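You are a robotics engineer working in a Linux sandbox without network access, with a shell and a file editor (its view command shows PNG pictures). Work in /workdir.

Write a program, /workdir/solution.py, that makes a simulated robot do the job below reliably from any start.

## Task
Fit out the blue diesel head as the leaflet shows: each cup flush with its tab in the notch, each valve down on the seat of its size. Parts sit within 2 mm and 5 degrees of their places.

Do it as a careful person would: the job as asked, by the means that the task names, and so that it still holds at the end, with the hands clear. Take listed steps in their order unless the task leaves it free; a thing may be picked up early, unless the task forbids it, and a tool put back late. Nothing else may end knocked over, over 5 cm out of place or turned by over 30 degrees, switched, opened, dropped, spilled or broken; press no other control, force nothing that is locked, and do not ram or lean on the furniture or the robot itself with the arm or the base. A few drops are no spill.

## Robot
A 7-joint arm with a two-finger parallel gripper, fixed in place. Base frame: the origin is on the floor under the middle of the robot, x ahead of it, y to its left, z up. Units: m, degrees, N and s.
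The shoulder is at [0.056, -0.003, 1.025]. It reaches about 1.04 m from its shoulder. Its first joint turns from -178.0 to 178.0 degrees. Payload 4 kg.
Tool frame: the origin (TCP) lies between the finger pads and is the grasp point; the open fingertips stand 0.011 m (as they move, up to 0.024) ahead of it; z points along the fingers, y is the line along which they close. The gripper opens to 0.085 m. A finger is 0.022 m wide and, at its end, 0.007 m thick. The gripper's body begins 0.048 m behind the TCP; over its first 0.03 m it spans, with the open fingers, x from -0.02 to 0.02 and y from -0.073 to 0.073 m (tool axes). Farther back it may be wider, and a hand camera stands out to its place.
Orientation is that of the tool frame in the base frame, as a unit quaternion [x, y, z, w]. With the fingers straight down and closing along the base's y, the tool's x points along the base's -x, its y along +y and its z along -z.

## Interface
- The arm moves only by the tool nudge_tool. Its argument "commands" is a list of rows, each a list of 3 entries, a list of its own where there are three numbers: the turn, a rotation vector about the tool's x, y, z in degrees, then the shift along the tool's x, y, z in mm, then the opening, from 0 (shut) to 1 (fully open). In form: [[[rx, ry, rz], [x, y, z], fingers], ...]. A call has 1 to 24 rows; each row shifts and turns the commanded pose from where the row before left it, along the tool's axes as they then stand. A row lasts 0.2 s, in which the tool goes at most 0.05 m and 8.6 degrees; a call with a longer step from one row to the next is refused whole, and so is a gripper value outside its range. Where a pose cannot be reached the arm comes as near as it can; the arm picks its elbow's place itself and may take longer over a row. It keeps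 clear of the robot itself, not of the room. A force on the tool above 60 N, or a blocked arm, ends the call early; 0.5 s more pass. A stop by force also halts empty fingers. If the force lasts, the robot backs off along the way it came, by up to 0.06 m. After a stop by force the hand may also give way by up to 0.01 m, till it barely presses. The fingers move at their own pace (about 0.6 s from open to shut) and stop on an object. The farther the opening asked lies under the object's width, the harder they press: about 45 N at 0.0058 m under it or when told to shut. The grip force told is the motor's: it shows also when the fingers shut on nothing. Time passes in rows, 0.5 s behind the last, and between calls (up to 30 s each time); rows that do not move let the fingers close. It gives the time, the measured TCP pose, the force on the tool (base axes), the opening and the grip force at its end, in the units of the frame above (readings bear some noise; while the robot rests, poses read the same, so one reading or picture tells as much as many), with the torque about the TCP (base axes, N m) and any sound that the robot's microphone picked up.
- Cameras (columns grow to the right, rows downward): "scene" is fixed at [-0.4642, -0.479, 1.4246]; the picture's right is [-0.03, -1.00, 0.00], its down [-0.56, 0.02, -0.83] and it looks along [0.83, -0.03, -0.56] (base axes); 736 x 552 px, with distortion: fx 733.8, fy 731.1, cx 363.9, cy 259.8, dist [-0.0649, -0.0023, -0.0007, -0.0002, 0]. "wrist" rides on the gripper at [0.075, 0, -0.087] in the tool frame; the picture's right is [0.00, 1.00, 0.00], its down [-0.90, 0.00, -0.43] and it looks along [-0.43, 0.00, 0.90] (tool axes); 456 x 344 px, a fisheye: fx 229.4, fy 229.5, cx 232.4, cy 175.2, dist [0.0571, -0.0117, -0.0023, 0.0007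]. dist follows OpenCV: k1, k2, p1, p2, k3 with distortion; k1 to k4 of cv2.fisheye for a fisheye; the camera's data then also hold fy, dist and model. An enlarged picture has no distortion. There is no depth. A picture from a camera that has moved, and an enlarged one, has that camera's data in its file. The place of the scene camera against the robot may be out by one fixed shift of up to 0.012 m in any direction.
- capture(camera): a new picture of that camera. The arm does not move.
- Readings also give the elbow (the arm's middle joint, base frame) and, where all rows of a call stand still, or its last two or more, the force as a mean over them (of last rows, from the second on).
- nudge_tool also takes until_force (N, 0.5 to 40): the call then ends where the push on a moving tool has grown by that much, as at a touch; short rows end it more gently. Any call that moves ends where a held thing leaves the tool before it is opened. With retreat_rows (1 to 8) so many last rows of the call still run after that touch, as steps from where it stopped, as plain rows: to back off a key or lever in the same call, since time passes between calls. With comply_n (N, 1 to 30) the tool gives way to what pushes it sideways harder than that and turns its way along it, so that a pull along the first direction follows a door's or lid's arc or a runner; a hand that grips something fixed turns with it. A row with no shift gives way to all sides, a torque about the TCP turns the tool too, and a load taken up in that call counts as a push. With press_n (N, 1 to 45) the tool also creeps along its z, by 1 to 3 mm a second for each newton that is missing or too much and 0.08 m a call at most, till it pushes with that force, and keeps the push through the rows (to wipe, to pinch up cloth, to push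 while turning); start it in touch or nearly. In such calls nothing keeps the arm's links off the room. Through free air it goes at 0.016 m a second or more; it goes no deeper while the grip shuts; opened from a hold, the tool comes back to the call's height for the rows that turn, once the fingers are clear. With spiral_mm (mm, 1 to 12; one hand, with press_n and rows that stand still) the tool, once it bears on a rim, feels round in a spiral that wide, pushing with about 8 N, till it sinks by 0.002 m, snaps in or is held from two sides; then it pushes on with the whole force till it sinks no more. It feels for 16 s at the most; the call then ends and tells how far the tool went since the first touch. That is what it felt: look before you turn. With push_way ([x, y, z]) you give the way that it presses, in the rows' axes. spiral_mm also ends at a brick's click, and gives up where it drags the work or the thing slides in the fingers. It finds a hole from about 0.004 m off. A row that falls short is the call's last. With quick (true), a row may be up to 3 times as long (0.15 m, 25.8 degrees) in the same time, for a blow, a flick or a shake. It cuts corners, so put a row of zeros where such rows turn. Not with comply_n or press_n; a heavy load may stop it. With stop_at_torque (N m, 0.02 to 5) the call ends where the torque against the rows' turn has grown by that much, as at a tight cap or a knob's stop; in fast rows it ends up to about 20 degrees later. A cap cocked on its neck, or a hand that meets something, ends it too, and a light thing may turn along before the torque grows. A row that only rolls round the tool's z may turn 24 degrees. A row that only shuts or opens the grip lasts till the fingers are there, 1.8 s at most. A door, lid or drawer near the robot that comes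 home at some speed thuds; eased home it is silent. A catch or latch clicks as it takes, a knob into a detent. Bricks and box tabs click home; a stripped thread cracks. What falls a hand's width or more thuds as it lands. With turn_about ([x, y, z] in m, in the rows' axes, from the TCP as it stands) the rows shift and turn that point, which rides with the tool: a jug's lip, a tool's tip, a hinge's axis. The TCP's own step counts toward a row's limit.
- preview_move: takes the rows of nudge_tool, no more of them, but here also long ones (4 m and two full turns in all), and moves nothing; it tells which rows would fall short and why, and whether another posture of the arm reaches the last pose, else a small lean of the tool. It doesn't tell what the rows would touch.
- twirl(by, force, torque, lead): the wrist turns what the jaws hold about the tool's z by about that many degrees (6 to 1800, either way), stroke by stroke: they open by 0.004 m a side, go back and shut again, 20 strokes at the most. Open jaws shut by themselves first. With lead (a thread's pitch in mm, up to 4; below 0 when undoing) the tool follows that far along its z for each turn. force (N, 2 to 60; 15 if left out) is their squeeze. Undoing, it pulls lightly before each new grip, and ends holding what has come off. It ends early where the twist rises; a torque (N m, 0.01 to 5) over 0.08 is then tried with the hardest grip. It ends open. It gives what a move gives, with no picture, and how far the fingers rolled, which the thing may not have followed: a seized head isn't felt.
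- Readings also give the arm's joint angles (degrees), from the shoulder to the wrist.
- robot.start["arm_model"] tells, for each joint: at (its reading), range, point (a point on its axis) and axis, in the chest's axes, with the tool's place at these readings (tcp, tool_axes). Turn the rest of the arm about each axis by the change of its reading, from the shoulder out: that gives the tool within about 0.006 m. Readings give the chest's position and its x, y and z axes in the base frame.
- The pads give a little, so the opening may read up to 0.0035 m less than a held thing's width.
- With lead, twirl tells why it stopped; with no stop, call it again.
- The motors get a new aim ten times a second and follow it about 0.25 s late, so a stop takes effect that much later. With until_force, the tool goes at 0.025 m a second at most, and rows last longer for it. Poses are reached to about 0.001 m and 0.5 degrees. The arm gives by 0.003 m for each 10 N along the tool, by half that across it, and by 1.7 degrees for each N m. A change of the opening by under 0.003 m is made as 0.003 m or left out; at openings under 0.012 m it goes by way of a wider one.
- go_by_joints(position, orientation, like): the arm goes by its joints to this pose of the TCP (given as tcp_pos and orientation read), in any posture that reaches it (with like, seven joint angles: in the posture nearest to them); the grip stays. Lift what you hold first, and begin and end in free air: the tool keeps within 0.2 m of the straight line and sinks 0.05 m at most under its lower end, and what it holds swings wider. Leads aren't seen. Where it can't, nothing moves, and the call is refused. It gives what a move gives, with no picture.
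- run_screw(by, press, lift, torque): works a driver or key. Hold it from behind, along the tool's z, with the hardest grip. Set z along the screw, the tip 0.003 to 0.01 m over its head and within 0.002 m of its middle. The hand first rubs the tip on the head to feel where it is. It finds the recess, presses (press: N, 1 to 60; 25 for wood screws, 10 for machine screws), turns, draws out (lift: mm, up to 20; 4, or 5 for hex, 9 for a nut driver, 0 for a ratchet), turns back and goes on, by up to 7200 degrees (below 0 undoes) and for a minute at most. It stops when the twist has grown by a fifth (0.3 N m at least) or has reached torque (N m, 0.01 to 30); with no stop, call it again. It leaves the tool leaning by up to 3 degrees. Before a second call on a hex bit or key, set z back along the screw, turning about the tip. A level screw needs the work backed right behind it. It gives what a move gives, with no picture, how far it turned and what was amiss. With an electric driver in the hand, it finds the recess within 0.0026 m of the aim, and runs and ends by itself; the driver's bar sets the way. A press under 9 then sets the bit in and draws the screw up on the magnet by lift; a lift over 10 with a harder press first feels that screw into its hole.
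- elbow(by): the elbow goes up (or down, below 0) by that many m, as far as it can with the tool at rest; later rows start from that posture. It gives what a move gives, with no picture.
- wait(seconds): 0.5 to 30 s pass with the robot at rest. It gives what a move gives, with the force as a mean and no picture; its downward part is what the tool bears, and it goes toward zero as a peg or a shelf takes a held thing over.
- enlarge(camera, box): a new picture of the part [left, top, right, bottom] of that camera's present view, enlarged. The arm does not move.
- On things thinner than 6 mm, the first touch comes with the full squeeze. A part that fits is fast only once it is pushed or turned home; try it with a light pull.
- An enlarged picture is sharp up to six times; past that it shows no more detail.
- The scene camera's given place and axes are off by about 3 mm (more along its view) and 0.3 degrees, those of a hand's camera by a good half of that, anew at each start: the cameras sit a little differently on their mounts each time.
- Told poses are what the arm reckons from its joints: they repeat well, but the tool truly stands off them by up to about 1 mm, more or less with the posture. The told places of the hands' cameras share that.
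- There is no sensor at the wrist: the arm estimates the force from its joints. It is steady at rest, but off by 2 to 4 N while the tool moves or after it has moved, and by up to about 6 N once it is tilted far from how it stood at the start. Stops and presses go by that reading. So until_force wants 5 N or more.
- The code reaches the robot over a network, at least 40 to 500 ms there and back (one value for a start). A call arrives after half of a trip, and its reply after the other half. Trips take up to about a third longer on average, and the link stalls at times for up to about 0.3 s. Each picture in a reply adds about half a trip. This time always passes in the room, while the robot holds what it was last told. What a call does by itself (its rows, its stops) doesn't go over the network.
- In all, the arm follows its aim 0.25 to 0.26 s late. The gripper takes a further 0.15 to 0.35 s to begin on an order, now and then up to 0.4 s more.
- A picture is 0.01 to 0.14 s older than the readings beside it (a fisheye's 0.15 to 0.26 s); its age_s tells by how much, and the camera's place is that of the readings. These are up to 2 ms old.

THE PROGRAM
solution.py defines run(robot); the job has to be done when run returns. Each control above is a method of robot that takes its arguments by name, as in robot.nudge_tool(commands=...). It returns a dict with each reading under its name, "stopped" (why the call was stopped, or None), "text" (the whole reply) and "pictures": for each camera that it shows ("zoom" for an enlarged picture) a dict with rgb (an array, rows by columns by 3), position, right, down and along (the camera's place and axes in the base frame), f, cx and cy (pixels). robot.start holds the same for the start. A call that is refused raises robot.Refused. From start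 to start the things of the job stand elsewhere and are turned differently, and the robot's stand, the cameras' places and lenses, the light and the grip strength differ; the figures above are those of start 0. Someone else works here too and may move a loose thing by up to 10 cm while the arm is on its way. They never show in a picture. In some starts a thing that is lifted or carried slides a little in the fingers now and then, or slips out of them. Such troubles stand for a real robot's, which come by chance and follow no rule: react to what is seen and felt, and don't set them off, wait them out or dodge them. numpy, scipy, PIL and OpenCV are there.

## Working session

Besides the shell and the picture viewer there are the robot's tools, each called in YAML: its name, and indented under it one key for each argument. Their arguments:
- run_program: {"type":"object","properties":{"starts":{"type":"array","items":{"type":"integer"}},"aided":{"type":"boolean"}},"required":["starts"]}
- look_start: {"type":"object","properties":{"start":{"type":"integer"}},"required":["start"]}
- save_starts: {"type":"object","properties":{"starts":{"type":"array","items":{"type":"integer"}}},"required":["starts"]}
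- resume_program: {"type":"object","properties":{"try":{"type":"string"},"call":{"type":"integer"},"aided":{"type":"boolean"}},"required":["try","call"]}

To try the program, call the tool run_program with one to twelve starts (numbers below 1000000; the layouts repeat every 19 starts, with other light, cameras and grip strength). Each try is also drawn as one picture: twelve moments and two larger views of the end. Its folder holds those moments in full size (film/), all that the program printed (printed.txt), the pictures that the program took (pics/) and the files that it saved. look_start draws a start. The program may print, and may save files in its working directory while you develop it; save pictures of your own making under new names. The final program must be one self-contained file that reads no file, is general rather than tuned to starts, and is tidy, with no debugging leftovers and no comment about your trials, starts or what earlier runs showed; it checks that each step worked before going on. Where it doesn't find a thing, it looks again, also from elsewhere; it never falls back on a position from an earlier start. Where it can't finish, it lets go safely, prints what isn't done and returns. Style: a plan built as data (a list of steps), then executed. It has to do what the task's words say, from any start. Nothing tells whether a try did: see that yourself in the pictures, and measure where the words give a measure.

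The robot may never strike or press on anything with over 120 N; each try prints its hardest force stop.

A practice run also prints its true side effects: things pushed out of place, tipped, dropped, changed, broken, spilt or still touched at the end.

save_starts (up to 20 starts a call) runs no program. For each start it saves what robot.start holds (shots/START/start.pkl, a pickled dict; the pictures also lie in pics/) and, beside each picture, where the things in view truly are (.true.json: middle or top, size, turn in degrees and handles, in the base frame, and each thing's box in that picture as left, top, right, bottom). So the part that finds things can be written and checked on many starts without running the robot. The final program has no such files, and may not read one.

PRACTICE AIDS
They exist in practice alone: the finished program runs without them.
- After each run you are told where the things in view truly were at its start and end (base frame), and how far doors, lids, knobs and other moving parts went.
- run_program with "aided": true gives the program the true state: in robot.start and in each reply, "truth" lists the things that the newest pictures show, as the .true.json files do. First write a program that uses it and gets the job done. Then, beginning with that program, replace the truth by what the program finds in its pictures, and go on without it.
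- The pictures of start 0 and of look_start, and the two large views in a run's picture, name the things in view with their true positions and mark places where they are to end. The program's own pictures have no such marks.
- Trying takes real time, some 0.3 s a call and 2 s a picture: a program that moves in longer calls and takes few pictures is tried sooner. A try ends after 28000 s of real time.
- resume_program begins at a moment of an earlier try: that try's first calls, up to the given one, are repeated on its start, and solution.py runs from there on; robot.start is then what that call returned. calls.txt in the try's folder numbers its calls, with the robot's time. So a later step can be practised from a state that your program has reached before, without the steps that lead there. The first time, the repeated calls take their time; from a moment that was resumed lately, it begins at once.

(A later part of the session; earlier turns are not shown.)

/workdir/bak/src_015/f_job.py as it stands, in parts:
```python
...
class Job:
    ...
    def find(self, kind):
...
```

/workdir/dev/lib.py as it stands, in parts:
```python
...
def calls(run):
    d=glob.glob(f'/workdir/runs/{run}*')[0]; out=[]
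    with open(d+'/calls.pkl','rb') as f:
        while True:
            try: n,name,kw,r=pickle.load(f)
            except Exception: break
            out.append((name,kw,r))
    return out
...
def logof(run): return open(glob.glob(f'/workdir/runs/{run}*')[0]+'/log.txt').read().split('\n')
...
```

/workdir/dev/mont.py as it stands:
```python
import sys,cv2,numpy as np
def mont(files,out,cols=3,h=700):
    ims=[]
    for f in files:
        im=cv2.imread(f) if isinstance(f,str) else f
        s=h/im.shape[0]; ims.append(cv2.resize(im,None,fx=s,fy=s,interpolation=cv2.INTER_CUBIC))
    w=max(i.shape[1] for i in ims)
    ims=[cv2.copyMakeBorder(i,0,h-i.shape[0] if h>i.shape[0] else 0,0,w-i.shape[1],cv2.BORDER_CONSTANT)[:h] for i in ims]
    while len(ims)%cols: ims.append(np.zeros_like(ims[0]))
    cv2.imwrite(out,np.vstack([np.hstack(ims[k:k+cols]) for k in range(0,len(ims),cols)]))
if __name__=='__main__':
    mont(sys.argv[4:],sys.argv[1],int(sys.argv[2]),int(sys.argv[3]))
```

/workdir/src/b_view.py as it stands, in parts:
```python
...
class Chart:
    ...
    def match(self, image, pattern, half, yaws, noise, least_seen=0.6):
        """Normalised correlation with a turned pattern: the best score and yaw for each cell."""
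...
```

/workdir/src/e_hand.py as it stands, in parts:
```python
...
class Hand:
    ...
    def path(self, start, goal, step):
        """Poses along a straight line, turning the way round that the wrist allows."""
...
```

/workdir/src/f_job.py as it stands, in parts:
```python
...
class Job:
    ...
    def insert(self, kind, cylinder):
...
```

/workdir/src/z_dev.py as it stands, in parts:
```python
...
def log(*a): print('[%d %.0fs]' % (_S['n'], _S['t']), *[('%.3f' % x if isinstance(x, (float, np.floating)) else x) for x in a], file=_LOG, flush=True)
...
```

```bash
cd /workdir; ls runs | tail -8; cat dev/exp_tight.py; cut -c1-220 runs/032_start7/printed.txt | grep -E "plan|TROUBLE|gripped|examined|touched|set down" | head -60
```

```text
031_start0
031_start1
031_start2
031_start3
032_start4
032_start5
032_start7
032_start8

def tumble(job, kind, seed):
    hand = job.hand
    rng = np.random.default_rng(int(abs(job.robot.start["pictures"]["scene"]["f"]) * 1000) + seed)
    for _ in range(4):
        try:
            job.survey(SURVEYS[0])
            parts = job.room.upright[kind]
            if not parts: return
            move = job.approach(kind, min((job.plan(kind, p) for p in parts), key=lambda m: m.cost))
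            job.pick(kind, move)
            where = ['side', 'side', 'end'][seed]
            space = Space(job.room, kind, move.part)
            for _ in range(3000):
                x, y = dict(side=(rng.uniform(-0.15, -0.02), rng.uniform(0.074, 0.09 + _ * 0.00001)), end=(rng.uniform(-0.18, -0.165), rng.uniform(0.02, 0.06)),
                            block=(rng.uniform(0.0, 0.05), rng.uniform(0.14, 0.19)))[where]
                at = carry(job.head, (x, y, -DECK_OVER_BENCH + rng.uniform(0.025, 0.035 + _ * 0.00002)))
                tool = stance(at, rng.uniform(0, 360), rng.choice([-1, 1]) * rng.uniform(15, 50)) @ inverse(pose(middle_of(kind, job.held)))
                if efforts(hand, space, [tool], [Grip(np.eye(4), 0.028, 0)])[0, 0] < 70: break
            else:
                job.let_go(kind); continue
            job.travel(tool, kind)
            hand.set_jaws(0.036); job.held = None
            hand.rest(5)
            hand.shift(UP * 0.04, 0.02)
            log("TUMBLED", where, carry(inverse(job.head), at) / MM, lean_of(tool))
            return
        except Trouble as t:
            log("TROUBLE in tumble", t); job.let_go(kind)
PLAN = PLAN[:3] + [step for n in range(3) for step in [("tumble", tumble, (CUP, n)), ("fit", Job.fit, (CUP,))]]
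_moves = Job.moves
def moves(self, kind):
    wanted = len(self.free[kind]); keep = self.room.upright[kind]
    if len(keep) < wanted:
        for guess in self.fallen(kind)[:2]:
            part = self.examine(kind, guess)
            if part is not None:
                log("AT", carry(inverse(self.head), middle_of(kind, part)) / MM, tilt_of(part))
                yield self.plan(kind, part)
    yield from _moves(self, kind)
Job.moves = moves
```

```bash
cd /workdir; cat src/z_dev.py; ls runs/032_start7 | head; cat dev/ev2.sh; cat dev/t42.py | head -30; cat dev/pm.py
```

```text
# ---- development hooks
import pickle as _pk, os as _os
np.set_printoptions(precision=2, suppress=True, linewidth=200)
_S = dict(n=0, t=0.0, k=0, pic=None)
def desc(T): return '%s yaw %.2f tilt %.2f' % (np.round(T[:3, 3] * 1000, 2), bearing(T[:3, 0]), tilt_of(T))
_LOG = open('log.txt', 'w')
def log(*a): print('[%d %.0fs]' % (_S['n'], _S['t']), *[('%.3f' % x if isinstance(x, (float, np.floating)) else x) for x in a], file=_LOG, flush=True)
def truth(hand, frame=None):
    t = [x for x in (_S.get('truth') or []) if 'block' not in x['name'] and 'leaflet' not in x['name']]
    if not t: return ''
    x = min(t, key=lambda x: np.linalg.norm(np.r_[x['centre'][:2], x['foot_top_z'][1]] - (carry(hand.pose, (0, 0, 0.015)) if frame is None else frame[:3, 3])))
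    return 'TRUE %s yaw %s tilt %s top %s' % (x['centre'], x['yaw'], x['tilt'], x['foot_top_z'][1])
class _Rec:
    def __init__(s, r): s._r = r; s.start = r.start; s.Refused = r.Refused; s.f = open('calls.pkl', 'wb'); s.keep('start', {}, r.start)
    def keep(s, name, kw, rep):
        d = {k: v for k, v in rep.items() if k != 'pictures'}
        d['pictures'] = {c: dict(p, rgb=cv2.imencode('.png', np.asarray(p['rgb']))[1]) for c, p in (rep.get('pictures') or {}).items()}
        _pk.dump((_S['n'], name, kw, d), s.f); s.f.flush()
    def __getattr__(s, name):
        fn = getattr(s._r, name)
        def call(**kw):
            rep = fn(**kw); _S['n'] += 1; _S['t'] = rep.get('time_s', _S['t']); s.keep(name, kw, rep); _S['truth'] = rep.get('truth')
            t = rep.get('text', '')
            extra = [l for l in t.split('\n') if l.startswith(('out of reach', 'sound', 'heard')) or 'sound' in l or 'left the' in l or 'leaves' in l]
            if extra: log('NOTE', name, extra)
            return rep
        return call
_run = run
def run(robot): _run(_Rec(robot))
calls.pkl
calls.txt
film
film.png
log.txt
pics
printed.txt
solution.py
#!/bin/bash
for r in /workdir/runs/$1*; do echo == $(basename $r); grep -E "TUMB|TROUB|AT |plan.*[1-9][0-9]+$|NOTE|! " $r/log.txt | sed -E 's/ +/ /g; s/([0-9])\.[0-9]*/\1/g; s/ [0-9]+s\]/]/; s/plan \[[^]]*\] yaw -?[0-9]+ /plan /; s/ 420$//; s/grip [0-9]+/g/' | cut -c1-90 | tr '\n' '|'; echo; done
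from lib import *
def load(run,ns):
    C,mount,head=setup(run)
    class R: start=dict(C[0][2],pictures={k:pic(C[0][2],k) for k in ('scene','wrist')})
    hand=Hand(R); hand.mount=mount
    views=[]
    for n in ns:
        hand.width=[c[2]['width'] for c in C[:n] if 'width' in c[2]][-1]
        views.append(hand.masked(pic(C[n][2])))
    return C,hand,head,views
def mapimg(room,sp,pts=None,k=3):
    h=np.clip((sp.ceilings[0]-room.bench)*2000,0,255)
    im=np.dstack([room.bare*120,h,np.clip(sp.open*2500,0,255)]).astype(np.uint8)
    im=cv2.resize(im,None,fx=k,fy=k,interpolation=cv2.INTER_NEAREST)
    if pts is not None:
        r,c=room.cells(pts)
        for p,rr,cc in zip(pts,r,c):
            n=sum(p[2]<ce[rr,cc]+1*MM for ce in sp.ceilings)
            cv2.circle(im,(int(cc*k+1),int(rr*k+1)),2 if n else 1,(0,0,255) if n else (255,255,255),-1)
    return im[::-1]
if __name__=='__main__':
    C,hand,head,views=load(sys.argv[1],map(int,sys.argv[2:]))
    room=Room(head,views)
    part=room.upright[CUP][-1]
    sp=Space(room,CUP,part)
    G=[g for g in GRIPS[CUP] if g.final]
    t=efforts(hand,sp,[part],G)[0]; p=efforts(hand,sp,[lifted(head@level((CYLINDERS[c],POCKET_Y,0),90),14*MM) for c in range(3)],G)
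    for g,a,b in zip(G,t,p.T):
        T=part@g.tool
        if np.isfinite(a) or np.isfinite(b).any(): print('yaw %.0f lean %.0f swing %.0f'%(yaw_of(T),lean_of(T)*np.sign(g.tool[2,0]),hand.swing(T)),round(a,1),np.round(b,1))
from lib import *
ims=[]
for a in sys.argv[3:]:
    run,ns=a.split(':'); C=calls(run)
    for n in ns.split(','):
        im=np.clip(255*(pic(C[int(n)][2])['rgb']/255.)**0.8,0,255).astype(np.uint8)[:,:,::-1].copy(); cv2.putText(im,run[-2:]+':'+n,(5,25),0,0.9,(0,255,0),2); ims.append(im)
mont(ims,'/workdir/pics/a.jpg',int(sys.argv[1]),int(sys.argv[2]))
```

```bash
cd /workdir; grep -E "TUMB|AT |plan|TROUB|gripped|touched|set down|NOTE|examined" runs/032_start7/log.txt | sed -E 's/ +/ /g' | cut -c1-200 | head -70
```

```text
[24 42s] plan [ 152.63 -639.88 758.04] yaw 160.00 tilt 0.00 cost 2.691 1.540 grip 77 0.060 0.000 lean 8.000 swing -102.327 0
[24 42s] plan [ 128.83 -729.42 758.04] yaw 90.00 tilt 0.00 cost 11.355 8.725 grip 115 0.780 0.000 lean 24.000 swing -143.164 0
[24 42s] plan [ 177.08 -501.44 758.04] yaw 170.00 tilt 0.00 cost 1.397 0.776 grip 76 0.060 0.000 lean 0.000 swing -101.143 0
[30 59s] gripped 0.028 [0.4, -0.8, 2.0] [ 0.13 0.32 13.76] [ 177.29 -500.96 757.85] TRUE [0.175, -0.501, 0.749] yaw -101.0 tilt 0 top 0.758
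[35 70s] TUMBLED side [-143.94 75.56 -84.05] 25.470
[52 95s] examined cup [ 188.53 -623.66 753.8 ] yaw 119.68 tilt 89.95 middle [ 180.71 -628.12 753.79] x [-0.4 0.7 -0.59] 0.788 TRUE [0.179, -0.627, 0.753] yaw 120.0 tilt 90 top 0.774
[52 95s] AT [-107.51 95.69 -101.28] 89.950
[52 95s] plan [ 188.53 -623.66 753.8 ] yaw 119.68 tilt 89.95 cost 278.457 68.015 grip 480 57.052 0.020 lean 15.000 swing 23.757 420
[59 117s] TROUBLE it is not between the fingers
[79 147s] examined cup [ 184.02 -626.13 754.04] yaw 118.79 tilt 88.13 middle [ 176.24 -630.65 753.75] x [-0.39 0.71 -0.59] 0.719 TRUE [0.175, -0.63, 0.753] yaw 122.0 tilt 89 top 0.773
[79 147s] AT [-112.46 97.04 -101.33] 88.133
[79 147s] plan [ 184.02 -626.13 754.04] yaw 118.79 tilt 88.13 cost 278.231 70.065 grip 487 46.955 0.020 lean 30.000 swing -151.760 420
[84 164s] TROUBLE it is not between the fingers
[103 191s] examined cup [ 180. -629.35 754.48] yaw 119.30 tilt 89.40 middle [ 172.19 -633.81 754.38] x [-0.4 0.71 -0.59] 0.727 TRUE [0.171, -0.633, 0.753] yaw 121.0 tilt 89 top 0.773
[103 191s] AT [-117.57 97.64 -100.69] 89.398
[103 191s] plan [ 180. -629.35 754.48] yaw 119.30 tilt 89.40 cost 269.162 71.745 grip 488 45.630 0.020 lean 30.000 swing 28.200 420
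[109 212s] TROUBLE it is not between the fingers
[129 242s] examined cup [ 176.46 -633.25 754.12] yaw 119.43 tilt 89.27 middle [ 168.66 -637.74 754. ] x [-0.4 0.7 -0.59] 0.725 TRUE [0.167, -0.637, 0.753] yaw 121.0 tilt 89 top 0.773
[129 242s] AT [-122.84 97.34 -101.07] 89.268
[129 242s] plan [ 176.46 -633.25 754.12] yaw 119.43 tilt 89.27 cost 283.087 80.212 grip 512 57.766 0.020 lean 30.000 swing -150.722 420
[134 259s] TROUBLE it is not between the fingers
[153 286s] examined cup [ 173.4 -636.94 754.62] yaw 120.98 tilt 90.28 middle [ 165.66 -641.55 754.67] x [-0.43 0.72 -0.54] 0.716 TRUE [0.164, -0.64, 0.753] yaw 121.0 tilt 90 top 0.773
[153 286s] AT [-127.65 96.74 -100.41] 90.281
[153 286s] plan [ 173.4 -636.94 754.62] yaw 120.98 tilt 90.28 cost 263.853 67.997 grip 489 45.294 0.020 lean 30.000 swing 30.296 420
[160 308s] TROUBLE it is not between the fingers
[180 338s] examined cup [ 169.46 -640.38 754.84] yaw 119.53 tilt 88.63 middle [ 161.69 -644.92 754.63] x [-0.43 0.75 -0.5 ] 0.711 TRUE [0.16, -0.644, 0.753] yaw 123.0 tilt 88 top 0.773
[180 338s] AT [-132.84 97.14 -100.45] 88.626
[180 338s] plan [ 169.46 -640.38 754.84] yaw 119.53 tilt 88.63 cost 264.352 64.625 grip 489 46.439 0.020 lean 30.000 swing -149.855 420
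[185 354s] TROUBLE it is not between the fingers
[204 380s] examined cup [ 165.95 -643.81 753.82] yaw 118.26 tilt 88.26 middle [ 158.1 -648.21 753.55] x [-0.41 0.76 -0.5 ] 0.736 TRUE [0.156, -0.647, 0.753] yaw 122.0 tilt 88 top 0.773
[204 380s] AT [-137.71 97.33 -101.53] 88.259
[204 380s] plan [ 165.95 -643.81 753.82] yaw 118.26 tilt 88.26 cost 264.947 69.107 grip 509 46.822 0.020 lean 30.000 swing 29.218 420
[210 403s] TROUBLE it is not between the fingers
[230 432s] examined cup [ 162.26 -647.35 754.4 ] yaw 116.74 tilt 88.14 middle [ 154.3 -651.55 754.11] x [-0.39 0.77 -0.5 ] 0.723 TRUE [0.153, -0.65, 0.753] yaw 121.0 tilt 88 top 0.773
[230 432s] AT [-142.76 97.63 -100.97] 88.141
[230 432s] plan [ 162.26 -647.35 754.4 ] yaw 116.74 tilt 88.14 cost 272.685 68.924 grip 517 62.947 0.020 lean 15.000 swing 24.258 420
[238 455s] TROUBLE it is not between the fingers
[258 484s] examined cup [ 158.51 -650.01 754.67] yaw 116.90 tilt 88.40 middle [ 150.56 -654.21 754.42] x [-0.39 0.77 -0.5 ] 0.741 TRUE [0.149, -0.653, 0.753] yaw 121.0 tilt 88 top 0.773
[258 484s] AT [-147.29 98.38 -100.66] 88.398
[258 484s] plan [ 158.51 -650.01 754.67] yaw 116.90 tilt 88.40 cost 267.619 64.338 grip 510 46.677 0.020 lean 30.000 swing -151.767 420
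[264 501s] TROUBLE it is not between the fingers
[283 527s] examined cup [ 155.98 -653.12 753.77] yaw 115.14 tilt 88.67 middle [ 147.89 -657.05 753.56] x [-0.37 0.78 -0.5 ] 0.687 TRUE [0.146, -0.656, 0.753] yaw 119.0 tilt 89 top 0.773
[283 527s] AT [-151.19 98.24 -101.52] 88.675
[283 527s] plan [ 155.98 -653.12 753.77] yaw 115.14 tilt 88.67 cost 270.093 68.824 grip 536 46.388 0.020 lean 30.000 swing 26.095 420
[290 552s] TROUBLE it is not between the fingers
[310 580s] examined cup [ 151.05 -656.5 754.57] yaw 113.61 tilt 88.91 middle [ 142.85 -660.21 754.4 ] x [-0.34 0.77 -0.54] 0.695 TRUE [0.141, -0.659, 0.753] yaw 116.0 tilt 89 top 0.773
[310 580s] AT [-156.98 99.54 -100.68] 88.912
[310 580s] plan [ 151.05 -656.5 754.57] yaw 113.61 tilt 88.91 cost 296.534 68.034 grip 543 62.139 0.020 lean 15.000 swing 21.501 420
[316 604s] TROUBLE it is not between the fingers
[336 633s] examined cup [ 147.93 -658.66 754.69] yaw 113.89 tilt 88.80 middle [ 139.74 -662.39 754.5 ] x [-0.36 0.81 -0.46] 0.686 TRUE [0.138, -0.662, 0.753] yaw 118.0 tilt 88 top 0.773
[336 633s] AT [-160.73 100.18 -100.58] 88.803
[336 633s] plan [ 147.93 -658.66 754.69] yaw 113.89 tilt 88.80 cost 285.370 64.252 grip 525 46.253 0.020 lean 30.000 swing -154.786 420
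[341 652s] TROUBLE it is not between the fingers
[360 679s] examined cup [ 142.65 -661.81 754.49] yaw 112.41 tilt 89.39 middle [ 134.36 -665.29 754.39] x [-0.33 0.8 -0.5 ] 0.703 TRUE [0.133, -0.664, 0.753] yaw 115.0 tilt 88 top 0.773
[360 679s] AT [-166.6 101.91 -100.69] 89.393
[360 679s] plan [ 142.65 -661.81 754.49] yaw 112.41 tilt 89.39 cost 290.175 67.651 grip 539 45.635 0.020 lean 30.000 swing 23.593 420
[367 700s] TROUBLE it is not between the fingers
[387 729s] examined cup [ 138.77 -664.78 754.24] yaw 109.59 tilt 88.74 middle [ 130.33 -667.9 754.04] x [-0.29 0.82 -0.5 ] 0.716 TRUE [0.129, -0.667, 0.753] yaw 113.0 tilt 89 top 0.773
[387 729s] AT [-171.3 102.88 -101.05] 88.739
[387 729s] plan [ 138.77 -664.78 754.24] yaw 109.59 tilt 88.74 cost 340.141 52.596 grip 486 46.416 0.000 lean 0.000 swing -85.693 420
[393 742s] gripped 0.028 [0.7, 0.6, 0.8] [-9.03 1.61 22.51] [ 138.58 -664.86 754.24] TRUE [0.129, -0.666, 0.753] yaw 102.0 tilt 89 top 0.773
[397 755s] set down [ 152.44 -571.84 754.8 ] yaw -179.93 tilt 89.93 for [ 152.4 -572.22 754.04] yaw 180.00 tilt 90.00 [-0.1, -0.3, 2.5] 0.028 TRUE [0.151, -0.581, 0.753] yaw 164.0 tilt 92 top 0.772
[417 783s] examined cup [ 153.52 -572.68 754.57] yaw 167.83 tilt 88.24 middle [ 151.76 -581.5 754.29] x [-0.87 0.19 -0.45] 0.852 TRUE [0.149, -0.581, 0.753] yaw 172.0 tilt 88 top 0.773
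[417 783s] AT [ -95.26 149.18 -100.81] 88.243
[417 783s] plan [ 153.52 -572.68 754.57] yaw 167.83 tilt 88.24 cost 193.552 7.091 grip 470 0 0.000 lean 46.986 swing -86.129 420
[422 796s] gripped 0.018 [0.0, 0.3, 4.3] [ 0.52 9. 21.18] [ 154.3 -571.94 754.58] TRUE [0.15, -0.58, 0.753] yaw 172.0 tilt 88 top 0.773
[424 803s] NOTE nudge_tool ['heard: thud', 'stopped in row 24: the held thing left the tool; the commanded pose is now the measured one']
[424 803s] TROUBLE the arm was stopped on its way: stopped in row 24: the held thing left the tool; the commanded pose is now the measured one
[434 816s] plan [ 169.3 -628.09 758.04] yaw -70.00 tilt 0.00 cost 7.205 5.695 grip 84 0.240 0.000 lean 8.000 swing 30.167 0
[434 816s] plan [ 104.45 -665.64 758.04] yaw 140.00 tilt 0.00 cost 0.776 0.155 grip 76 0.060 0.000 lean 0.000 swing -121.821 0
```

```bash
cd /workdir; cat dev/lib.py | head -50; cat src/d_room.py
```

```text
import glob, pickle, json, sys, time
sys.path.insert(0,'/workdir/dev')
from mont import mont
_src=''.join(open(f).read() for f in sorted(glob.glob('/workdir/src/[a-y]_*.py')))
exec(compile(_src,'src','exec'),globals())
def log(*a): print(*[('%.3f' % x if isinstance(x, (float, np.floating)) else x) for x in a])
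def truth(*a): return ''
np.set_printoptions(precision=4,suppress=True,linewidth=160)
def draw(view,items,k=2):
    im=cv2.resize(np.clip(255*(view.rgb/255)**0.8,0,255).astype(np.uint8),None,fx=k,fy=k,interpolation=cv2.INTER_CUBIC)
    m=cv2.resize(view.free,None,fx=k,fy=k,interpolation=cv2.INTER_NEAREST)
    cs,_=cv2.findContours(1-m,cv2.RETR_LIST,cv2.CHAIN_APPROX_SIMPLE); cv2.drawContours(im,cs,-1,(0,255,255),1)
    for pts,col in items:
        for u,v in (view.project(pts)+0.5)*k-0.5:
            if abs(u)<1e4 and abs(v)<1e4: cv2.circle(im,(int(u*16),int(v*16)),16,col,-1,cv2.LINE_AA,4)
    return im[:,:,::-1].copy()
def desc(T): return '%s yaw %.2f tilt %.2f'%(np.round(T[:3,3]*1000,2),bearing(T[:3,0]),tilt_of(T))
def calls(run):
    d=glob.glob(f'/workdir/runs/{run}*')[0]; out=[]
    with open(d+'/calls.pkl','rb') as f:
        while True:
            try: n,name,kw,r=pickle.load(f)
            except Exception: break
            out.append((name,kw,r))
    return out
def pic(r,k=None):
    p=r['pictures'][k] if k else list(r['pictures'].values())[-1]
    return dict(p,rgb=cv2.imdecode(p['rgb'],1))
def toolpose(C,n):
    while 'tcp_pos' not in C[n][2]: n-=1
    r=C[n][2]; return pose(r['tcp_pos'],Rotation.from_quat(r['orientation']).as_matrix())
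import re
def campose(C,n):
    cam=inverse(toolpose(C,0))@View(pic(C[0][2],'wrist')).told
    p=list(C[n][2]['pictures'].values())[-1]
    u,_,vt=np.linalg.svd(np.array([p[k] for k in ('right','down','along')],float).T)
    return pose(p['position'],u@vt)@inverse(cam)
def logof(run): return open(glob.glob(f'/workdir/runs/{run}*')[0]+'/log.txt').read().split('\n')
def nums(s): return np.array([float(x) for x in re.findall(r'-?\d+\.\d*(?:e-?\d+)?|-?\d+',s)])
def setup(run):
    """calls, mount, head"""
    C=calls(run); L=logof(run)
    m=nums([l for l in L if '] mount' in l][0].split('mount')[1]); rise=nums([l for l in L if '] felt' in l][0].split('felt')[1])[0]*MM
    cam=inverse(toolpose(C,0))@View(pic(C[0][2],'wrist')).told
    mount=inverse(cam)@pose((0,0,-rise))@cam@twist(np.r_[m[:3]*MM,np.radians(m[3:6])])
    return C,mount,level(m[6:9]*MM+UP*rise,m[9])

# ---------------------------------------------------------------- the bench round the head

def over_deck(head, points, margin=0.0):
    return np.all(np.abs(carry(inverse(head), points)[..., :2]) < np.array(DECK_HALF) + margin, axis=-1)


def casting_of(head, depth):
    return carry(head, corners(np.r_[-np.array(DECK_HALF), -depth], np.r_[DECK_HALF, 0]))


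def disc(radius, cell):
    steps = np.arange(-int(radius / cell), int(radius / cell) + 1) * cell
    return (np.hypot(*np.meshgrid(steps, steps)) <= radius + 1e-6).astype(np.uint8)


class Room:
    """What several pictures show round the head: upright parts, bare bench and other things."""

    CELL, HALF = 2.5 * MM, 0.45

    def __init__(self, head, views, kinds):
        self.head, self.views = head, views
        self.middle = carry(head, (-0.08, 0.05, -DECK_OVER_BENCH))
        self.bench = self.middle[2]
        self.casting = casting_of(head, DECK_OVER_BENCH)
        charts = self.charts(0.0, [self.casting])
        self.points = charts[0].points
        self.local = carry(inverse(head), self.points)
        before = (np.abs(self.local[..., 0]) < 0.25) & (np.abs(self.local[..., 1] - 0.15) < 0.06)
        self.blue = np.percentile(np.concatenate([warmth(c.rgb)[before & (c.seen > 0)] for c in charts]), 40)
        self.bare, _, self.top = self.footprints(charts)
        self.upright = {kind: self.spot_upright(kind) if kind in kinds else [] for kind in KINDS}

    def charts(self, height, hidden):
        return [Chart(view.without(hidden), self.middle + UP * height, self.HALF, self.CELL) for view in self.views]

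    def cells(self, points):
        """Row and column of the map for each point."""
        cell = np.rint((points[..., :2] - self.points[0, 0, :2]) / self.CELL).astype(int)
        return tuple(np.clip(cell[..., k], 0, len(self.points) - 1) for k in (1, 0))

    def distances(self, point):
        return np.linalg.norm(self.points[..., :2] - point[:2], axis=-1)

    def footprints(self, charts):
        """Where some picture shows the bench itself, where all show something on it, and its extent."""
        bare = np.any([(c.seen > 0) & (warmth(c.rgb) < self.blue + 0.085) for c in charts], axis=0)
        labels, _ = ndimage.label(ndimage.binary_opening(bare, iterations=2))
        widest = labels == np.argmax(np.bincount(labels.ravel())[1:]) + 1
        top = cv2.fillConvexPoly(np.zeros(bare.shape, np.uint8), cv2.convexHull(np.argwhere(widest)[:, ::-1].copy()), 1)
        seen = np.any([c.seen > 0 for c in charts], axis=0)
        return bare & (top > 0), ndimage.binary_opening(seen & ~bare & (top > 0)), top > 0

    # parts

    def spot_upright(self, kind):
        """The parts of a kind that stand on the bench or in their block, the surest first.

        Sightings add up: only what truly lies at the part's height shows at one place in all pictures.
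        """
        least, enough = (0.86, 0.0) if kind is CUP else (0.35, 0.27)
        sighted = []
        for view in self.views:
            sighted += spot_parts(view, kind, np.r_[view.eye[:2], self.bench + kind.stands], 0.22, least)
        tops = np.reshape([frame[:3, 3] for frame, _ in sighted], (-1, 3))
        scores = np.array([score - least for _, score in sighted])
        support = (np.linalg.norm(tops - tops[:, None], axis=-1) < 4 * MM) @ scores
        found = []
        for index in np.argsort(-support - 0.1 * scores):
            top = tops[index]
            if (support[index] > enough and not self.bare[self.cells(top)]
                    and not over_deck(self.head, top, 10 * MM) and carry(inverse(self.head), top)[1] > -0.1
                    and all(np.linalg.norm(top - other[:3, 3]) > 24 * MM for other in found)):
                found.append(sighted[index][0])
                log("upright", kind.name, desc(found[-1]), scores[index] + least, support[index])
        return found

    def spot_fallen_cups(self, seated):
        """The middles of things of a cup's size that are not known cups, the likeliest first."""
        known = [hull_of(CUP, frame, 3 * MM) for frame in self.upright[CUP] + seated]
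        x, y = np.meshgrid(*[span(-30 * MM, 30 * MM, self.CELL)] * 2)
        inner, ring = np.hypot(x, y) < 10 * MM, np.abs(np.hypot(x, y) - 25 * MM) < 4 * MM
        found = []
        for height, hidden, tint in ((0, [self.casting], 0.05), (DECK_OVER_BENCH, [], 0.18)):
            charts = self.charts(height + 11 * MM, known + hidden)
            seen = np.array([chart.seen > 0 for chart in charts])
            warm = np.clip((warmth(np.array([chart.rgb for chart in charts])) - self.blue - tint) / 0.12, 0, 1)
            warm = ndimage.gaussian_filter(np.where(seen.any(axis=0), np.where(seen, warm, 1).min(axis=0), 0.6), 1)
            score = cv2.filter2D(warm, -1, inner / inner.sum() - ring / ring.sum())
            score *= self.top & seen.any(axis=0) & (self.local[..., 1] > -0.15)
            score *= over_deck(self.head, self.points) == (height > 0)
            found += [(score[cell] - 0.8 * np.linalg.norm(self.local[cell][:2]), charts[0].points[cell])
                      for cell in charts[0].peaks(score, 0.4, 20 * MM)]
        found.sort(key=lambda pair: -pair[0])
        log("brass", [(round(float(s), 2), (p * 1000).round().astype(int).tolist()) for s, p in found])
        return [point for _, point in found]

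    def spot_fallen_valves(self, kind):
        """Rough poses of valves that lie on the bench, the likeliest first."""
        rest = lying(kind)

        def pattern(x, y):
            top = x - rest[0, 3]
            half = np.maximum(STEM_RADIUS, kind.radius - 1.5 * np.maximum(top - 3 * MM, 0))
            off = np.maximum(np.abs(y) - half, np.maximum(-top - 2 * MM, top - kind.length))
            return 1.0 * (off < 0), 1.0 * (off < 8 * MM)

        found = []
        for chart in self.charts(kind.radius / 2, [self.casting]):
            other = np.clip((warmth(chart.rgb) - self.blue) / 0.12, 0, 1)
            score, yaw = chart.match(other, pattern, 65 * MM, np.arange(0, 360, 5), 0.1, 0.8)
            score[(self.local[..., 1] < -0.1) | self.bare & (score < 0.7)] = 0
            found += [(score[cell], level(self.points[cell], yaw[cell]) @ rest)
                      for cell in chart.peaks(score, 0.55, 40 * MM)]
        log("lying", [(round(float(s), 2), desc(f)) for s, f in found])
        return [frame for _, frame in sorted(found, key=lambda pair: -pair[0])]


class Space:
    """How high the hand has to stay everywhere to take one part, and where it could leave it."""

    MARGINS = (2.5 * MM, 5 * MM, 7.5 * MM, 12.5 * MM)

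    def __init__(self, room, kind, part):
        self.room, self.kind = room, kind
        middle = middle_of(kind, part)
        others = [(other, frame) for other in KINDS for frame in room.upright[other]
                  if np.linalg.norm(middle_of(other, frame) - middle) > 18 * MM]
        known = [(kind, part)] + [pair for pair in others if pair[0] is CUP]
        _, taken, _ = room.footprints(room.charts(0.0, [room.casting] + [hull_of(*pair, 5 * MM) for pair in known]))
        heights = taken * (LARGE.stands + 3 * MM)
        for frame in room.upright[LARGE] + room.upright[SMALL]:
            heights[taken & (room.distances(frame[:3, 3]) < 70 * MM)] = BLOCK_HEIGHT + 5 * MM
        for margin, height in ((6 * MM, 0.0), (0.0, PLATE_HEIGHT), (-3 * MM, BOLT_HEIGHT)):
            heights[over_deck(room.head, room.points, PLATE_RIM + margin)] = height
        for other, frame in others:
            near = room.distances(frame[:3, 3]) < other.radius + 1 * MM
            heights[near] = np.maximum(heights[near], other.stands + 2 * MM)
        leaflet = np.clip(2.5 * (-0.09 - room.local[..., 1]), 0, 0.3)
        heights = np.maximum(heights, leaflet)
        heights[over_deck(room.head, room.points, 2 * MM)] = DECK_OVER_BENCH
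        self.ceilings = [room.bench + cv2.dilate(heights, disc(margin, room.CELL)) for margin in self.MARGINS]
        clear = (room.bare | (room.distances(middle) < kind.length / 2 + 15 * MM)) & (heights == 0)
        self.open = ndimage.distance_transform_edt(clear) * room.CELL

    def crowding(self, points):
        """For each set of points: within how many of the MARGINS it comes to something."""
        cells = self.room.cells(points)
        return sum(np.any(points[..., 2] < ceiling[cells] + 1 * MM, axis=-1).astype(int) for ceiling in self.ceilings)

    def free_spots(self, shoulder):
        """A few places with room all round, near the robot and away from the bench's edge."""
        room, need = self.room, self.kind.length / 2 + 20 * MM
        merit = np.minimum(self.open, need + 50 * MM) - 0.15 * room.distances(shoulder)
        merit[(self.open < need) | (ndimage.distance_transform_edt(room.top) * room.CELL < 70 * MM)] = -np.inf
        spots = []
        while len(spots) < 5 and np.isfinite(merit.max()):
            spots.append(room.points[np.unravel_index(np.argmax(merit), merit.shape)])
            merit[room.distances(spots[-1]) < 45 * MM] = -np.inf
        return spots
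```

```bash
cd /workdir/dev; cat > t74.py <<'E'
from lib import *
C=calls('032_start7')
for a,b in ((54,61),(80,86),(418,425),(728,736)):
    for n in range(a,b):
        name,kw,r=C[n]
        print(n,name,len(kw.get('commands',[])), kw.get('commands',[[0,0,0]])[-1][2], r.get('tcp_pos'),r.get('width'),r.get('finger_force'),r.get('force'),(r.get('stopped') or '')[:40])
    print()
E
python3 t74.py; grep -E "^\[(7[0-3][0-9]) " ../runs/032_start7/log.txt | cut -c1-200 | tail -12
```

```text
54 nudge_tool 9 0.8238139824685496 [0.1571, -0.6311, 0.8052] 0.0708 0.1 [1.5, 0.4, 1.5] 
55 enlarge 0 0 None None None None 
56 nudge_tool 2 0.8238139824685496 [0.1561, -0.6279, 0.7896] 0.0708 0.1 [1.1, -0.4, 0.3] 
57 nudge_tool 8 0.8238139824685496 [0.158, -0.6293, 0.7695] 0.0708 0.0 [-0.2, 0.6, 0.6] 
58 nudge_tool 2 0.8238139824685496 [0.1582, -0.6289, 0.7701] 0.0708 0.1 [0.1, 0.0, 0.1] 
59 nudge_tool 1 0.0 [0.1572, -0.6283, 0.7703] 0.0452 39.7 [0.0, 1.5, 0.4] 
60 nudge_tool 1 0.6494117647058822 [0.1572, -0.6283, 0.7703] 0.0552 0.1 [0.1, 1.4, 0.2] 

80 nudge_tool 14 0.834151114824806 [0.1535, -0.6336, 0.8053] 0.0712 0.1 [0.0, -0.8, 1.8] 
81 enlarge 0 0 None None None None 
82 nudge_tool 2 0.834151114824806 [0.1547, -0.6356, 0.7899] 0.0712 0.1 [0.5, 0.0, 1.3] 
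83 nudge_tool 8 0.834151114824806 [0.1548, -0.6339, 0.7702] 0.0712 0.0 [-0.7, 0.0, 2.0] 
84 nudge_tool 1 0.0 [0.1549, -0.6338, 0.7705] 0.0452 40.4 [-0.5, 0.6, 1.7] 
85 nudge_tool 1 0.6494117647058822 [0.1549, -0.6339, 0.7705] 0.0552 0.1 [-0.4, 0.3, 1.6] 

418 nudge_tool 21 0.35294117647058826 [0.1362, -0.5797, 0.803] 0.0304 0.0 [0.9, 1.1, 3.8] 
419 enlarge 0 0 None None None None 
420 nudge_tool 2 0.35294117647058826 [0.1359, -0.5795, 0.7898] 0.0304 0.1 [0.2, 0.7, 3.9] 
421 nudge_tool 9 0.35294117647058826 [0.1377, -0.5782, 0.7691] 0.0304 0.1 [1.2, 0.3, 3.7] 
422 nudge_tool 1 0.0 [0.1377, -0.5783, 0.7692] 0.0176 39.9 [0.0, 0.3, 4.3] 
423 nudge_tool 5 0.0 [0.1376, -0.578, 0.7888] 0.0176 39.7 [-0.5, -0.2, 1.9] 
424 nudge_tool 24 0.0 [0.1581, -0.581, 0.8255] 0.0 28.9 [0.6, 0.2, 1.2] stopped in row 24: the held thing left t

728 enlarge 0 0 None None None None 
729 nudge_tool 2 0.35294117647058826 [0.0985, -0.6493, 0.7951] 0.0296 0.1 [0.0, 2.1, -0.6] 
730 nudge_tool 8 0.35294117647058826 [0.0997, -0.6477, 0.775] 0.0296 0.0 [0.3, 1.4, 0.3] 
731 nudge_tool 2 0.35294117647058826 [0.0984, -0.6487, 0.7752] 0.0296 0.1 [0.4, 1.3, -0.1] 
732 nudge_tool 1 0.0 [0.0985, -0.6487, 0.7753] 0.018 40.0 [0.4, 1.3, 0.1] 
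733 nudge_tool 5 0.0 [0.0983, -0.6488, 0.7951] 0.018 40.1 [0.0, 0.6, -2.7] 
734 nudge_tool 24 0.0 [0.1256, -0.616, 0.9134] 0.0 32.1 [-0.5, 0.2, 1.3] stopped in row 16: the held thing left t
735 nudge_tool 1 0.11764705882352941 [0.1253, -0.6158, 0.9133] 0.01 0.1 [-0.1, 0.3, 1.3] 

[717 1344s] upright small valve [ 290.86 -415.01  844.04] yaw 0.00 tilt 0.00 0.854 0.941
[717 1344s] brass [(0.78, [95, -646, 751]), (0.48, [290, -516, 751]), (0.46, [-53, -781, 751]), (0.42, [232, -469, 751]), (0.42, [-80, -816, 751]), (0.4, [392, -401, 751]), (0.3, [265, -829, 751]), (0
[726 1356s] evidence [56, 8]
[726 1356s] examined cup [  98.97 -638.19  755.02] yaw -28.90 tilt 90.36 middle [  94.43 -645.97  755.07] x [ 0.23 -0.13  0.97] 0.773 TRUE [0.094, -0.647, 0.756] yaw -30.0 tilt 90 top 0.775
[726 1356s] AT [-181.36  143.73 -100.04] 90.360
[726 1356s] plan [  98.97 -638.19  755.02] yaw -28.90 tilt 90.36 cost 102.165 1.881 grip 456 0 0.000 lean 15.009 swing -129.281 420
[728 1364s] measure fallen cup [-0.5   0.24 -0.  ] 0.707
[732 1369s] gripped 0.018 [0.4, 1.3, 0.1] [ 0.07  9.   20.99] [  98.31 -638.21  755.02] TRUE [0.094, -0.646, 0.756] yaw -30.0 tilt 89 top 0.775
[734 1375s] NOTE nudge_tool ['heard: thud', 'stopped in row 16: the held thing left the tool; the commanded pose is now the measured one']
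[734 1375s] TROUBLE the arm was stopped on its way: stopped in row 16: the held thing left the tool; the commanded pose is now the measured one
[735 1376s] NOTE nudge_tool ['heard: thud, thud, thud, thud']
[736 1377s] NOTE nudge_tool ['heard: thud']
```

```bash
cd /workdir/dev; cat > t75.py <<'E'
from lib import *
import os
for d in sorted(glob.glob('/workdir/runs/03[0-2]*')):
    run=os.path.basename(d); C=calls(run); L=logof(run)
    last=None
    for l in L:
        if '] plan' in l: last=l
        if ('TROUBLE' in l or 'gripped' in l) and last and ' 0.020 lean' in last:
            n=int(re.match(r'\[(\d+)',l).group(1))
            while C[n][0]!='nudge_tool' or C[n][1]['commands'][-1][2]>0: n-=1
            print(run,n,'open',C[n-1][2].get('width'),'->',C[n][2]['width'],C[n][2]['finger_force'],'dt %.1f'%(C[n][2]['time_s']-C[n-1][2]['time_s']),l[l.find(']')+2:][:40],last[last.find('lean'):][:30])
            last=None
E
python3 t75.py; python3 - <<'E'
import sys; sys.path.insert(0,'/workdir/dev')
from lib import *
C=calls('032_start7'); print(C[59][2]['text'])
E
```

```text
time_s: 117.2
tcp_pos: [0.1572, -0.6283, 0.7703]
orientation: [0.858, -0.497, 0.114, 0.067]
force: [0.0, 1.5, 0.4]
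mean force: [-0.1, 1.5, 0.42]
wrist_torque: [-0.17, 0.06, 0.15]
width: 0.0452
finger_force: 39.7
joint angles: [-94.3, 53.8, -18.5, 80.7, 15.7, 33.7, 12.8]
elbow: [0.0291, -0.3368, 1.2748]
joints allow a turn about the tool's z of: [240.0, -190.0]
chest position: [-0.0, -0.0, 1.0248]
chest axes: [[1.0, 0.0, 0.0], [0.0, 1.0, 0.0], [0.0, 0.0, 1.0]]Traceback (most recent call last):
  File "/workdir/dev/t75.py", line 4, in <module>
    run=os.path.basename(d); C=calls(run); L=logof(run)
                               ~~~~~^^^^^
  File "/workdir/dev/lib.py", line 20, in calls
    with open(d+'/calls.pkl','rb') as f:
         ~~~~^^^^^^^^^^^^^^^^^^^^^
FileNotFoundError: [Errno 2] No such file or directory: '/workdir/runs/030_start0/calls.pkl'
```

```bash
cd /workdir/dev; sed -i 's/03\[0-2\]/03[1-2]/' t75.py; python3 t75.py
```

```text
031_start0 64 open 0.0276 -> 0.0276 45.1 dt 3.0 TROUBLE in tumble it is not where it was lean 30.000 swing -19.716 420
031_start0 129 open 0.04 -> 0.0279 44.8 dt 1.2 gripped 0.028 [-2.2, 0.8, 0.8] [-0.78 -0 lean 45.000 swing -49.852 420
031_start3 222 open 0.0709 -> 0.0181 38.3 dt 1.7 gripped 0.018 [0.3, -2.0, 1.9] [ 0.11  9 lean 0.000 swing -157.953 420
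032_start5 157 open 0.0842 -> 0.0 10.1 dt 1.5 TROUBLE it is not between the fingers lean 0.000 swing -59.959 420
032_start7 59 open 0.0708 -> 0.0452 39.7 dt 5.7 TROUBLE it is not between the fingers lean 15.000 swing 23.757 420
032_start7 84 open 0.0712 -> 0.0452 40.4 dt 5.6 TROUBLE it is not between the fingers lean 30.000 swing -151.760 420
032_start7 109 open 0.07 -> 0.0452 39.7 dt 5.6 TROUBLE it is not between the fingers lean 30.000 swing 28.200 420
032_start7 134 open 0.0712 -> 0.0452 39.8 dt 5.6 TROUBLE it is not between the fingers lean 30.000 swing -150.722 420
032_start7 160 open 0.0708 -> 0.0452 40.1 dt 5.6 TROUBLE it is not between the fingers lean 30.000 swing 30.296 420
032_start7 185 open 0.0708 -> 0.0452 39.8 dt 5.6 TROUBLE it is not between the fingers lean 30.000 swing -149.855 420
032_start7 210 open 0.0708 -> 0.0452 39.9 dt 5.6 TROUBLE it is not between the fingers lean 30.000 swing 29.218 420
032_start7 238 open 0.0708 -> 0.0448 39.8 dt 5.6 TROUBLE it is not between the fingers lean 15.000 swing 24.258 420
032_start7 264 open 0.0704 -> 0.0452 40.2 dt 5.6 TROUBLE it is not between the fingers lean 30.000 swing -151.767 420
032_start7 290 open 0.0708 -> 0.0452 40.2 dt 5.6 TROUBLE it is not between the fingers lean 30.000 swing 26.095 420
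032_start7 316 open 0.0708 -> 0.0448 39.5 dt 5.7 TROUBLE it is not between the fingers lean 15.000 swing 21.501 420
032_start7 341 open 0.0704 -> 0.0452 39.9 dt 5.6 TROUBLE it is not between the fingers lean 30.000 swing -154.786 420
032_start7 367 open 0.0708 -> 0.0452 39.3 dt 5.6 TROUBLE it is not between the fingers lean 30.000 swing 23.593 420
032_start7 442 open 0.04 -> 0.028 39.7 dt 1.4 gripped 0.028 [0.2, 0.2, 0.1] [-0.38  0. lean 45.000 swing -114.300 420
032_start7 518 open 0.0396 -> 0.028 40.0 dt 1.2 gripped 0.028 [-0.9, 0.0, 1.3] [-0.92  0 lean 45.000 swing -103.480 420
032_start7 550 open 0.084 -> 0.0 29.7 dt 2.5 TROUBLE in tumble it is not between the  lean 45.000 swing -103.538 420
032_start8 107 open 0.08 -> 0.0 29.4 dt 2.1 TROUBLE it is not between the fingers lean 45.000 swing -100.235 420
```

```bash
cd /workdir/dev; grep -E "^\[(1[3-9][0-9]) " ../runs/032_start5/log.txt | grep -vE "upright|brass|evid" | sed -E 's/ +/ /g' | cut -c1-220 | head -14; echo; grep -E "^\[(9[0-9]|1[0-4][0-9]) " ../runs/032_start8/log.txt | grep -vE "upright|brass|evid" | sed -E 's/ +/ /g' | cut -c1-220 | head -14; python3 - <<'E'
import sys; sys.path.insert(0,'/workdir/dev')
from lib import *
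for run,a,b in (('032_start5',148,160),('032_start8',98,110)):
    C=calls(run)
    for n in range(a,b):
        name,kw,r=C[n]
        print(n,name,r.get('tcp_pos'),r.get('width'),r.get('force'),list(r['pictures']))
E
```

```text
[130 221s] plan [ 183.3 -573.11 758.43] yaw 180.00 tilt 0.00 cost 6.483 3.888 grip 79 0.060 0.000 lean 24.000 swing -77.393 0
[132 232s] measure cup [ 184.26 -572.35 758.43] yaw -177.56 tilt 0.00 0.932 0.997 [0.96 0.76 0. ] TRUE [0.181, -0.573, 0.749] yaw -88.0 tilt 0 top 0.758
[136 236s] top in hand [ 0.9 -0.39 0. 0. 0. 0.78] 0.969
[136 236s] gripped 0.028 [-0.8, 0.7, -0.3] [ 1.12 0.88 15.57] [ 184.22 -572.14 758.1 ] TRUE [0.181, -0.573, 0.749] yaw -87.0 tilt 0 top 0.758
[142 253s] TUMBLED end [-174.62 37.72 -80.83] 39.903
[151 269s] plan [ 192.34 -725.8 758.43] yaw -30.00 tilt 0.00 cost 253.101 167.323 grip 474 88.000 0.020 lean 0.000 swing -59.959 420
[153 282s] measure cup [ 192.75 -726.22 758.43] yaw -31.07 tilt 0.00 0.815 0.958 [ 0.41 -0.42 0. ] TRUE [0.193, -0.727, 0.749] yaw 60.0 tilt 0 top 0.758
[157 288s] TROUBLE it is not between the fingers
[167 302s] plan [ 188.25 -724.61 758.43] yaw -30.00 tilt 0.00 cost 164.256 70.516 grip 474 5.000 0.000 lean 45.000 swing -91.121 420
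[169 314s] measure cup [ 190.03 -723.25 758.43] yaw -32.52 tilt 0.00 0.812 0.881 [1.78 1.37 0. ] TRUE [0.19, -0.725, 0.749] yaw 59.0 tilt 0 top 0.758
[175 322s] gripped 0.028 [-1.4, 1.1, 2.9] [-5.97 0.05 20.29] [ 190.27 -722.19 758.44] TRUE [0.191, -0.723, 0.749] yaw 58.0 tilt 1 top 0.758
[179 336s] set down [ 49.27 -686.08 758.42] yaw -29.87 tilt 0.33 for [ 48.46 -686.21 758.43] yaw -30.00 tilt 0.00 [-0.8, 1.9, 6.7] 0.028 TRUE [0.05, -0.686, 0.749] yaw 61.0 tilt 1 top 0.758
[182 341s] left TRUE [0.05, -0.686, 0.749] yaw 61.0 tilt 0 top 0.758
[191 355s] plan [ 48.81 -685.5 758.43] yaw -30.00 tilt 0.00 cost 7.861 6.692 grip 77 0.060 0.000 lean 8.000 swing 69.402 0

[102 182s] examined cup [ 171.78 -660.53 775.7 ] yaw 126.00 tilt 0.16 middle [ 171.77 -660.5 766.7 ] x [-0.59 0.81 0. ] 0.744 TRUE [0.17, -0.658, 0.767] yaw -146.0 tilt 0 top 0.776
[102 182s] AT [-135.11 80.72 -88.33] 0.160
[102 182s] plan [ 171.78 -660.53 775.7 ] yaw 126.00 tilt 0.16 cost 136.577 50.371 grip 474 45.128 0.020 lean 45.000 swing -100.235 420
[104 194s] measure cup [ 173.17 -660.56 775.7 ] yaw 125.62 tilt 0.00 0.866 0.959 [ 1.39 -0.03 0. ] TRUE [0.17, -0.658, 0.767] yaw -146.0 tilt 0 top 0.776
[107 199s] TROUBLE it is not between the fingers
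[127 230s] examined cup [ 318.58 -510.11 755.17] yaw -122.50 tilt 88.38 middle [ 311.55 -504.5 754.91] x [-0.14 -0.22 -0.97] 0.515 TRUE [0.311, -0.484, 0.795] yaw -128.0 tilt 0 top 0.844
[136 244s] examined cup [ 242.05 -470.08 754.7 ] yaw -36.54 tilt 90.66 middle [ 247.52 -462.93 754.81] x [ 0.47 -0.35 -0.81] 0.331 TRUE [0.269, -0.45, 0.795] yaw -128.0 tilt 0 top 0.844
[136 244s] plan [ 182.25 -653.7 757.98] yaw 110.00 tilt 0.00 cost 29.232 27.504 grip 105 0.600 0.000 lean 16.000 swing -135.129 0
[138 255s] measure cup [ 181.95 -653.57 757.98] yaw 112.69 tilt 0.00 0.817 0.970 [-0.3 0.13 0. ] TRUE [0.18, -0.651, 0.749] yaw -158.0 tilt 0 top 0.758
[146 264s] top in hand [ 0.83 0.56 -0. -0. -0. 0.59] 0.892
[146 264s] gripped 0.028 [0.9, 0.3, -0.6] [ 0.72 -1.15 15.62] [ 181.91 -653.79 758.28] TRUE [0.181, -0.651, 0.749] yaw -158.0 tilt 0 top 0.758
[149 270s] top in hand [-0. -0.01 0. -0. 0. -0.07] 0.969
[149 270s] free in hand [-0.23 -0.01 -0.2 0.01 0.21 -0.22] 0.974
[149 270s] in hand [ 0.55 -1.14 15.88] [ 364.84 -548.39 886.35] yaw 134.69 tilt 0.31 TRUE [0.363, -0.546, 0.878] yaw -136.0 tilt 0 top 0.886
148 nudge_tool [0.2066, -0.5584, 0.9552] 0.036 [-1.4, 0.0, 1.2] []
149 capture None None None ['wrist']
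150 nudge_tool [0.1259, -0.7076, 0.9566] 0.036 [-1.6, -0.5, 1.0] []
151 capture None None None ['wrist']
152 nudge_tool [0.1848, -0.7068, 0.8124] 0.0842 [-0.2, -0.7, 1.1] []
153 enlarge None None None ['zoom']
154 nudge_tool [0.183, -0.7063, 0.796] 0.0842 [-0.8, -0.7, 0.4] []
155 nudge_tool [0.1849, -0.7062, 0.776] 0.0842 [-1.8, 0.5, 0.9] []
156 nudge_tool [0.1847, -0.7076, 0.7763] 0.0842 [-1.4, -0.2, 0.6] []
157 nudge_tool [0.1849, -0.7092, 0.7819] 0.0 [-1.5, -1.0, 5.5] []
158 nudge_tool [0.1849, -0.7092, 0.7823] 0.0101 [-1.5, -0.7, 0.7] []
159 nudge_tool [0.1845, -0.7075, 0.7971] 0.0101 [-1.5, 0.3, 0.2] []
98 capture None None None ['wrist']
99 enlarge None None None ['zoom']
100 nudge_tool [0.3442, -0.6317, 0.9336] 0.0369 [0.5, 2.2, 0.2] []
101 capture None None None ['wrist']
102 enlarge None None None ['zoom']
103 nudge_tool [0.1594, -0.6339, 0.8212] 0.08 [-1.5, -0.6, 0.9] []
104 enlarge None None None ['zoom']
105 nudge_tool [0.1605, -0.6349, 0.8066] 0.08 [0.6, -0.8, -1.2] []
106 nudge_tool [0.162, -0.6348, 0.7859] 0.08 [0.6, -1.2, -0.3] []
107 nudge_tool [0.1624, -0.6351, 0.7862] 0.0 [0.3, 0.3, -0.6] []
108 nudge_tool [0.1624, -0.635, 0.7862] 0.0099 [0.3, 0.3, -0.7] []
109 nudge_tool [0.1621, -0.6348, 0.8063] 0.0099 [-0.6, 1.4, -4.3] []
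```

```bash
cd /workdir/dev; cat > t76.py <<'E'
import glob,re,os,collections
tab=collections.Counter(); per={}
for d in sorted(glob.glob('/workdir/runs/0[1-3][0-9]_*')):
    if not os.path.exists(d+'/log.txt'): continue
    L=open(d+'/log.txt').read().split('\n'); cur=None; seq=''
    for i,l in enumerate(L):
        if '] gripped' in l:
            w=float(l.split('gripped')[1].split()[0])
            cur={18:'E',28:'c',36:'L',7:'s'}.get(round(w*1000),'?'); 
            tab[cur,'n']+=1; seq+=cur
        if 'held thing left' in l and 'NOTE' in l and cur:
            tab[cur,'drop']+=1; seq+='!'; cur=None
    if '!' in seq: print(os.path.basename(d),seq)
print(sorted(tab.items()))
E
python3 t76.py
```

```text
013_start7 ccc??????!
014_start12 c!cc
014_start15 c!c
014_start17 c!c
015_start17 ???!?ccc
016_start0 cc!ccc???ccc
021_start32 cccc??!?????
022_start40 c!ccc???cc?
022_start50 c!cEcEEEc??????
023_start27 cc!c
024_start30 cc!c
026_start7 cccc!ccc????c!ccc
028_start101 c!ccc???cc?
028_start105 cc!c
031_start0 cc?c?c!c
032_start7 ccE!ccc?cEEEE!
[(('?', 'drop'), 3), (('?', 'n'), 323), (('E', 'drop'), 2), (('E', 'n'), 32), (('c', 'drop'), 13), (('c', 'n'), 393), (('s', 'n'), 5)]
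```

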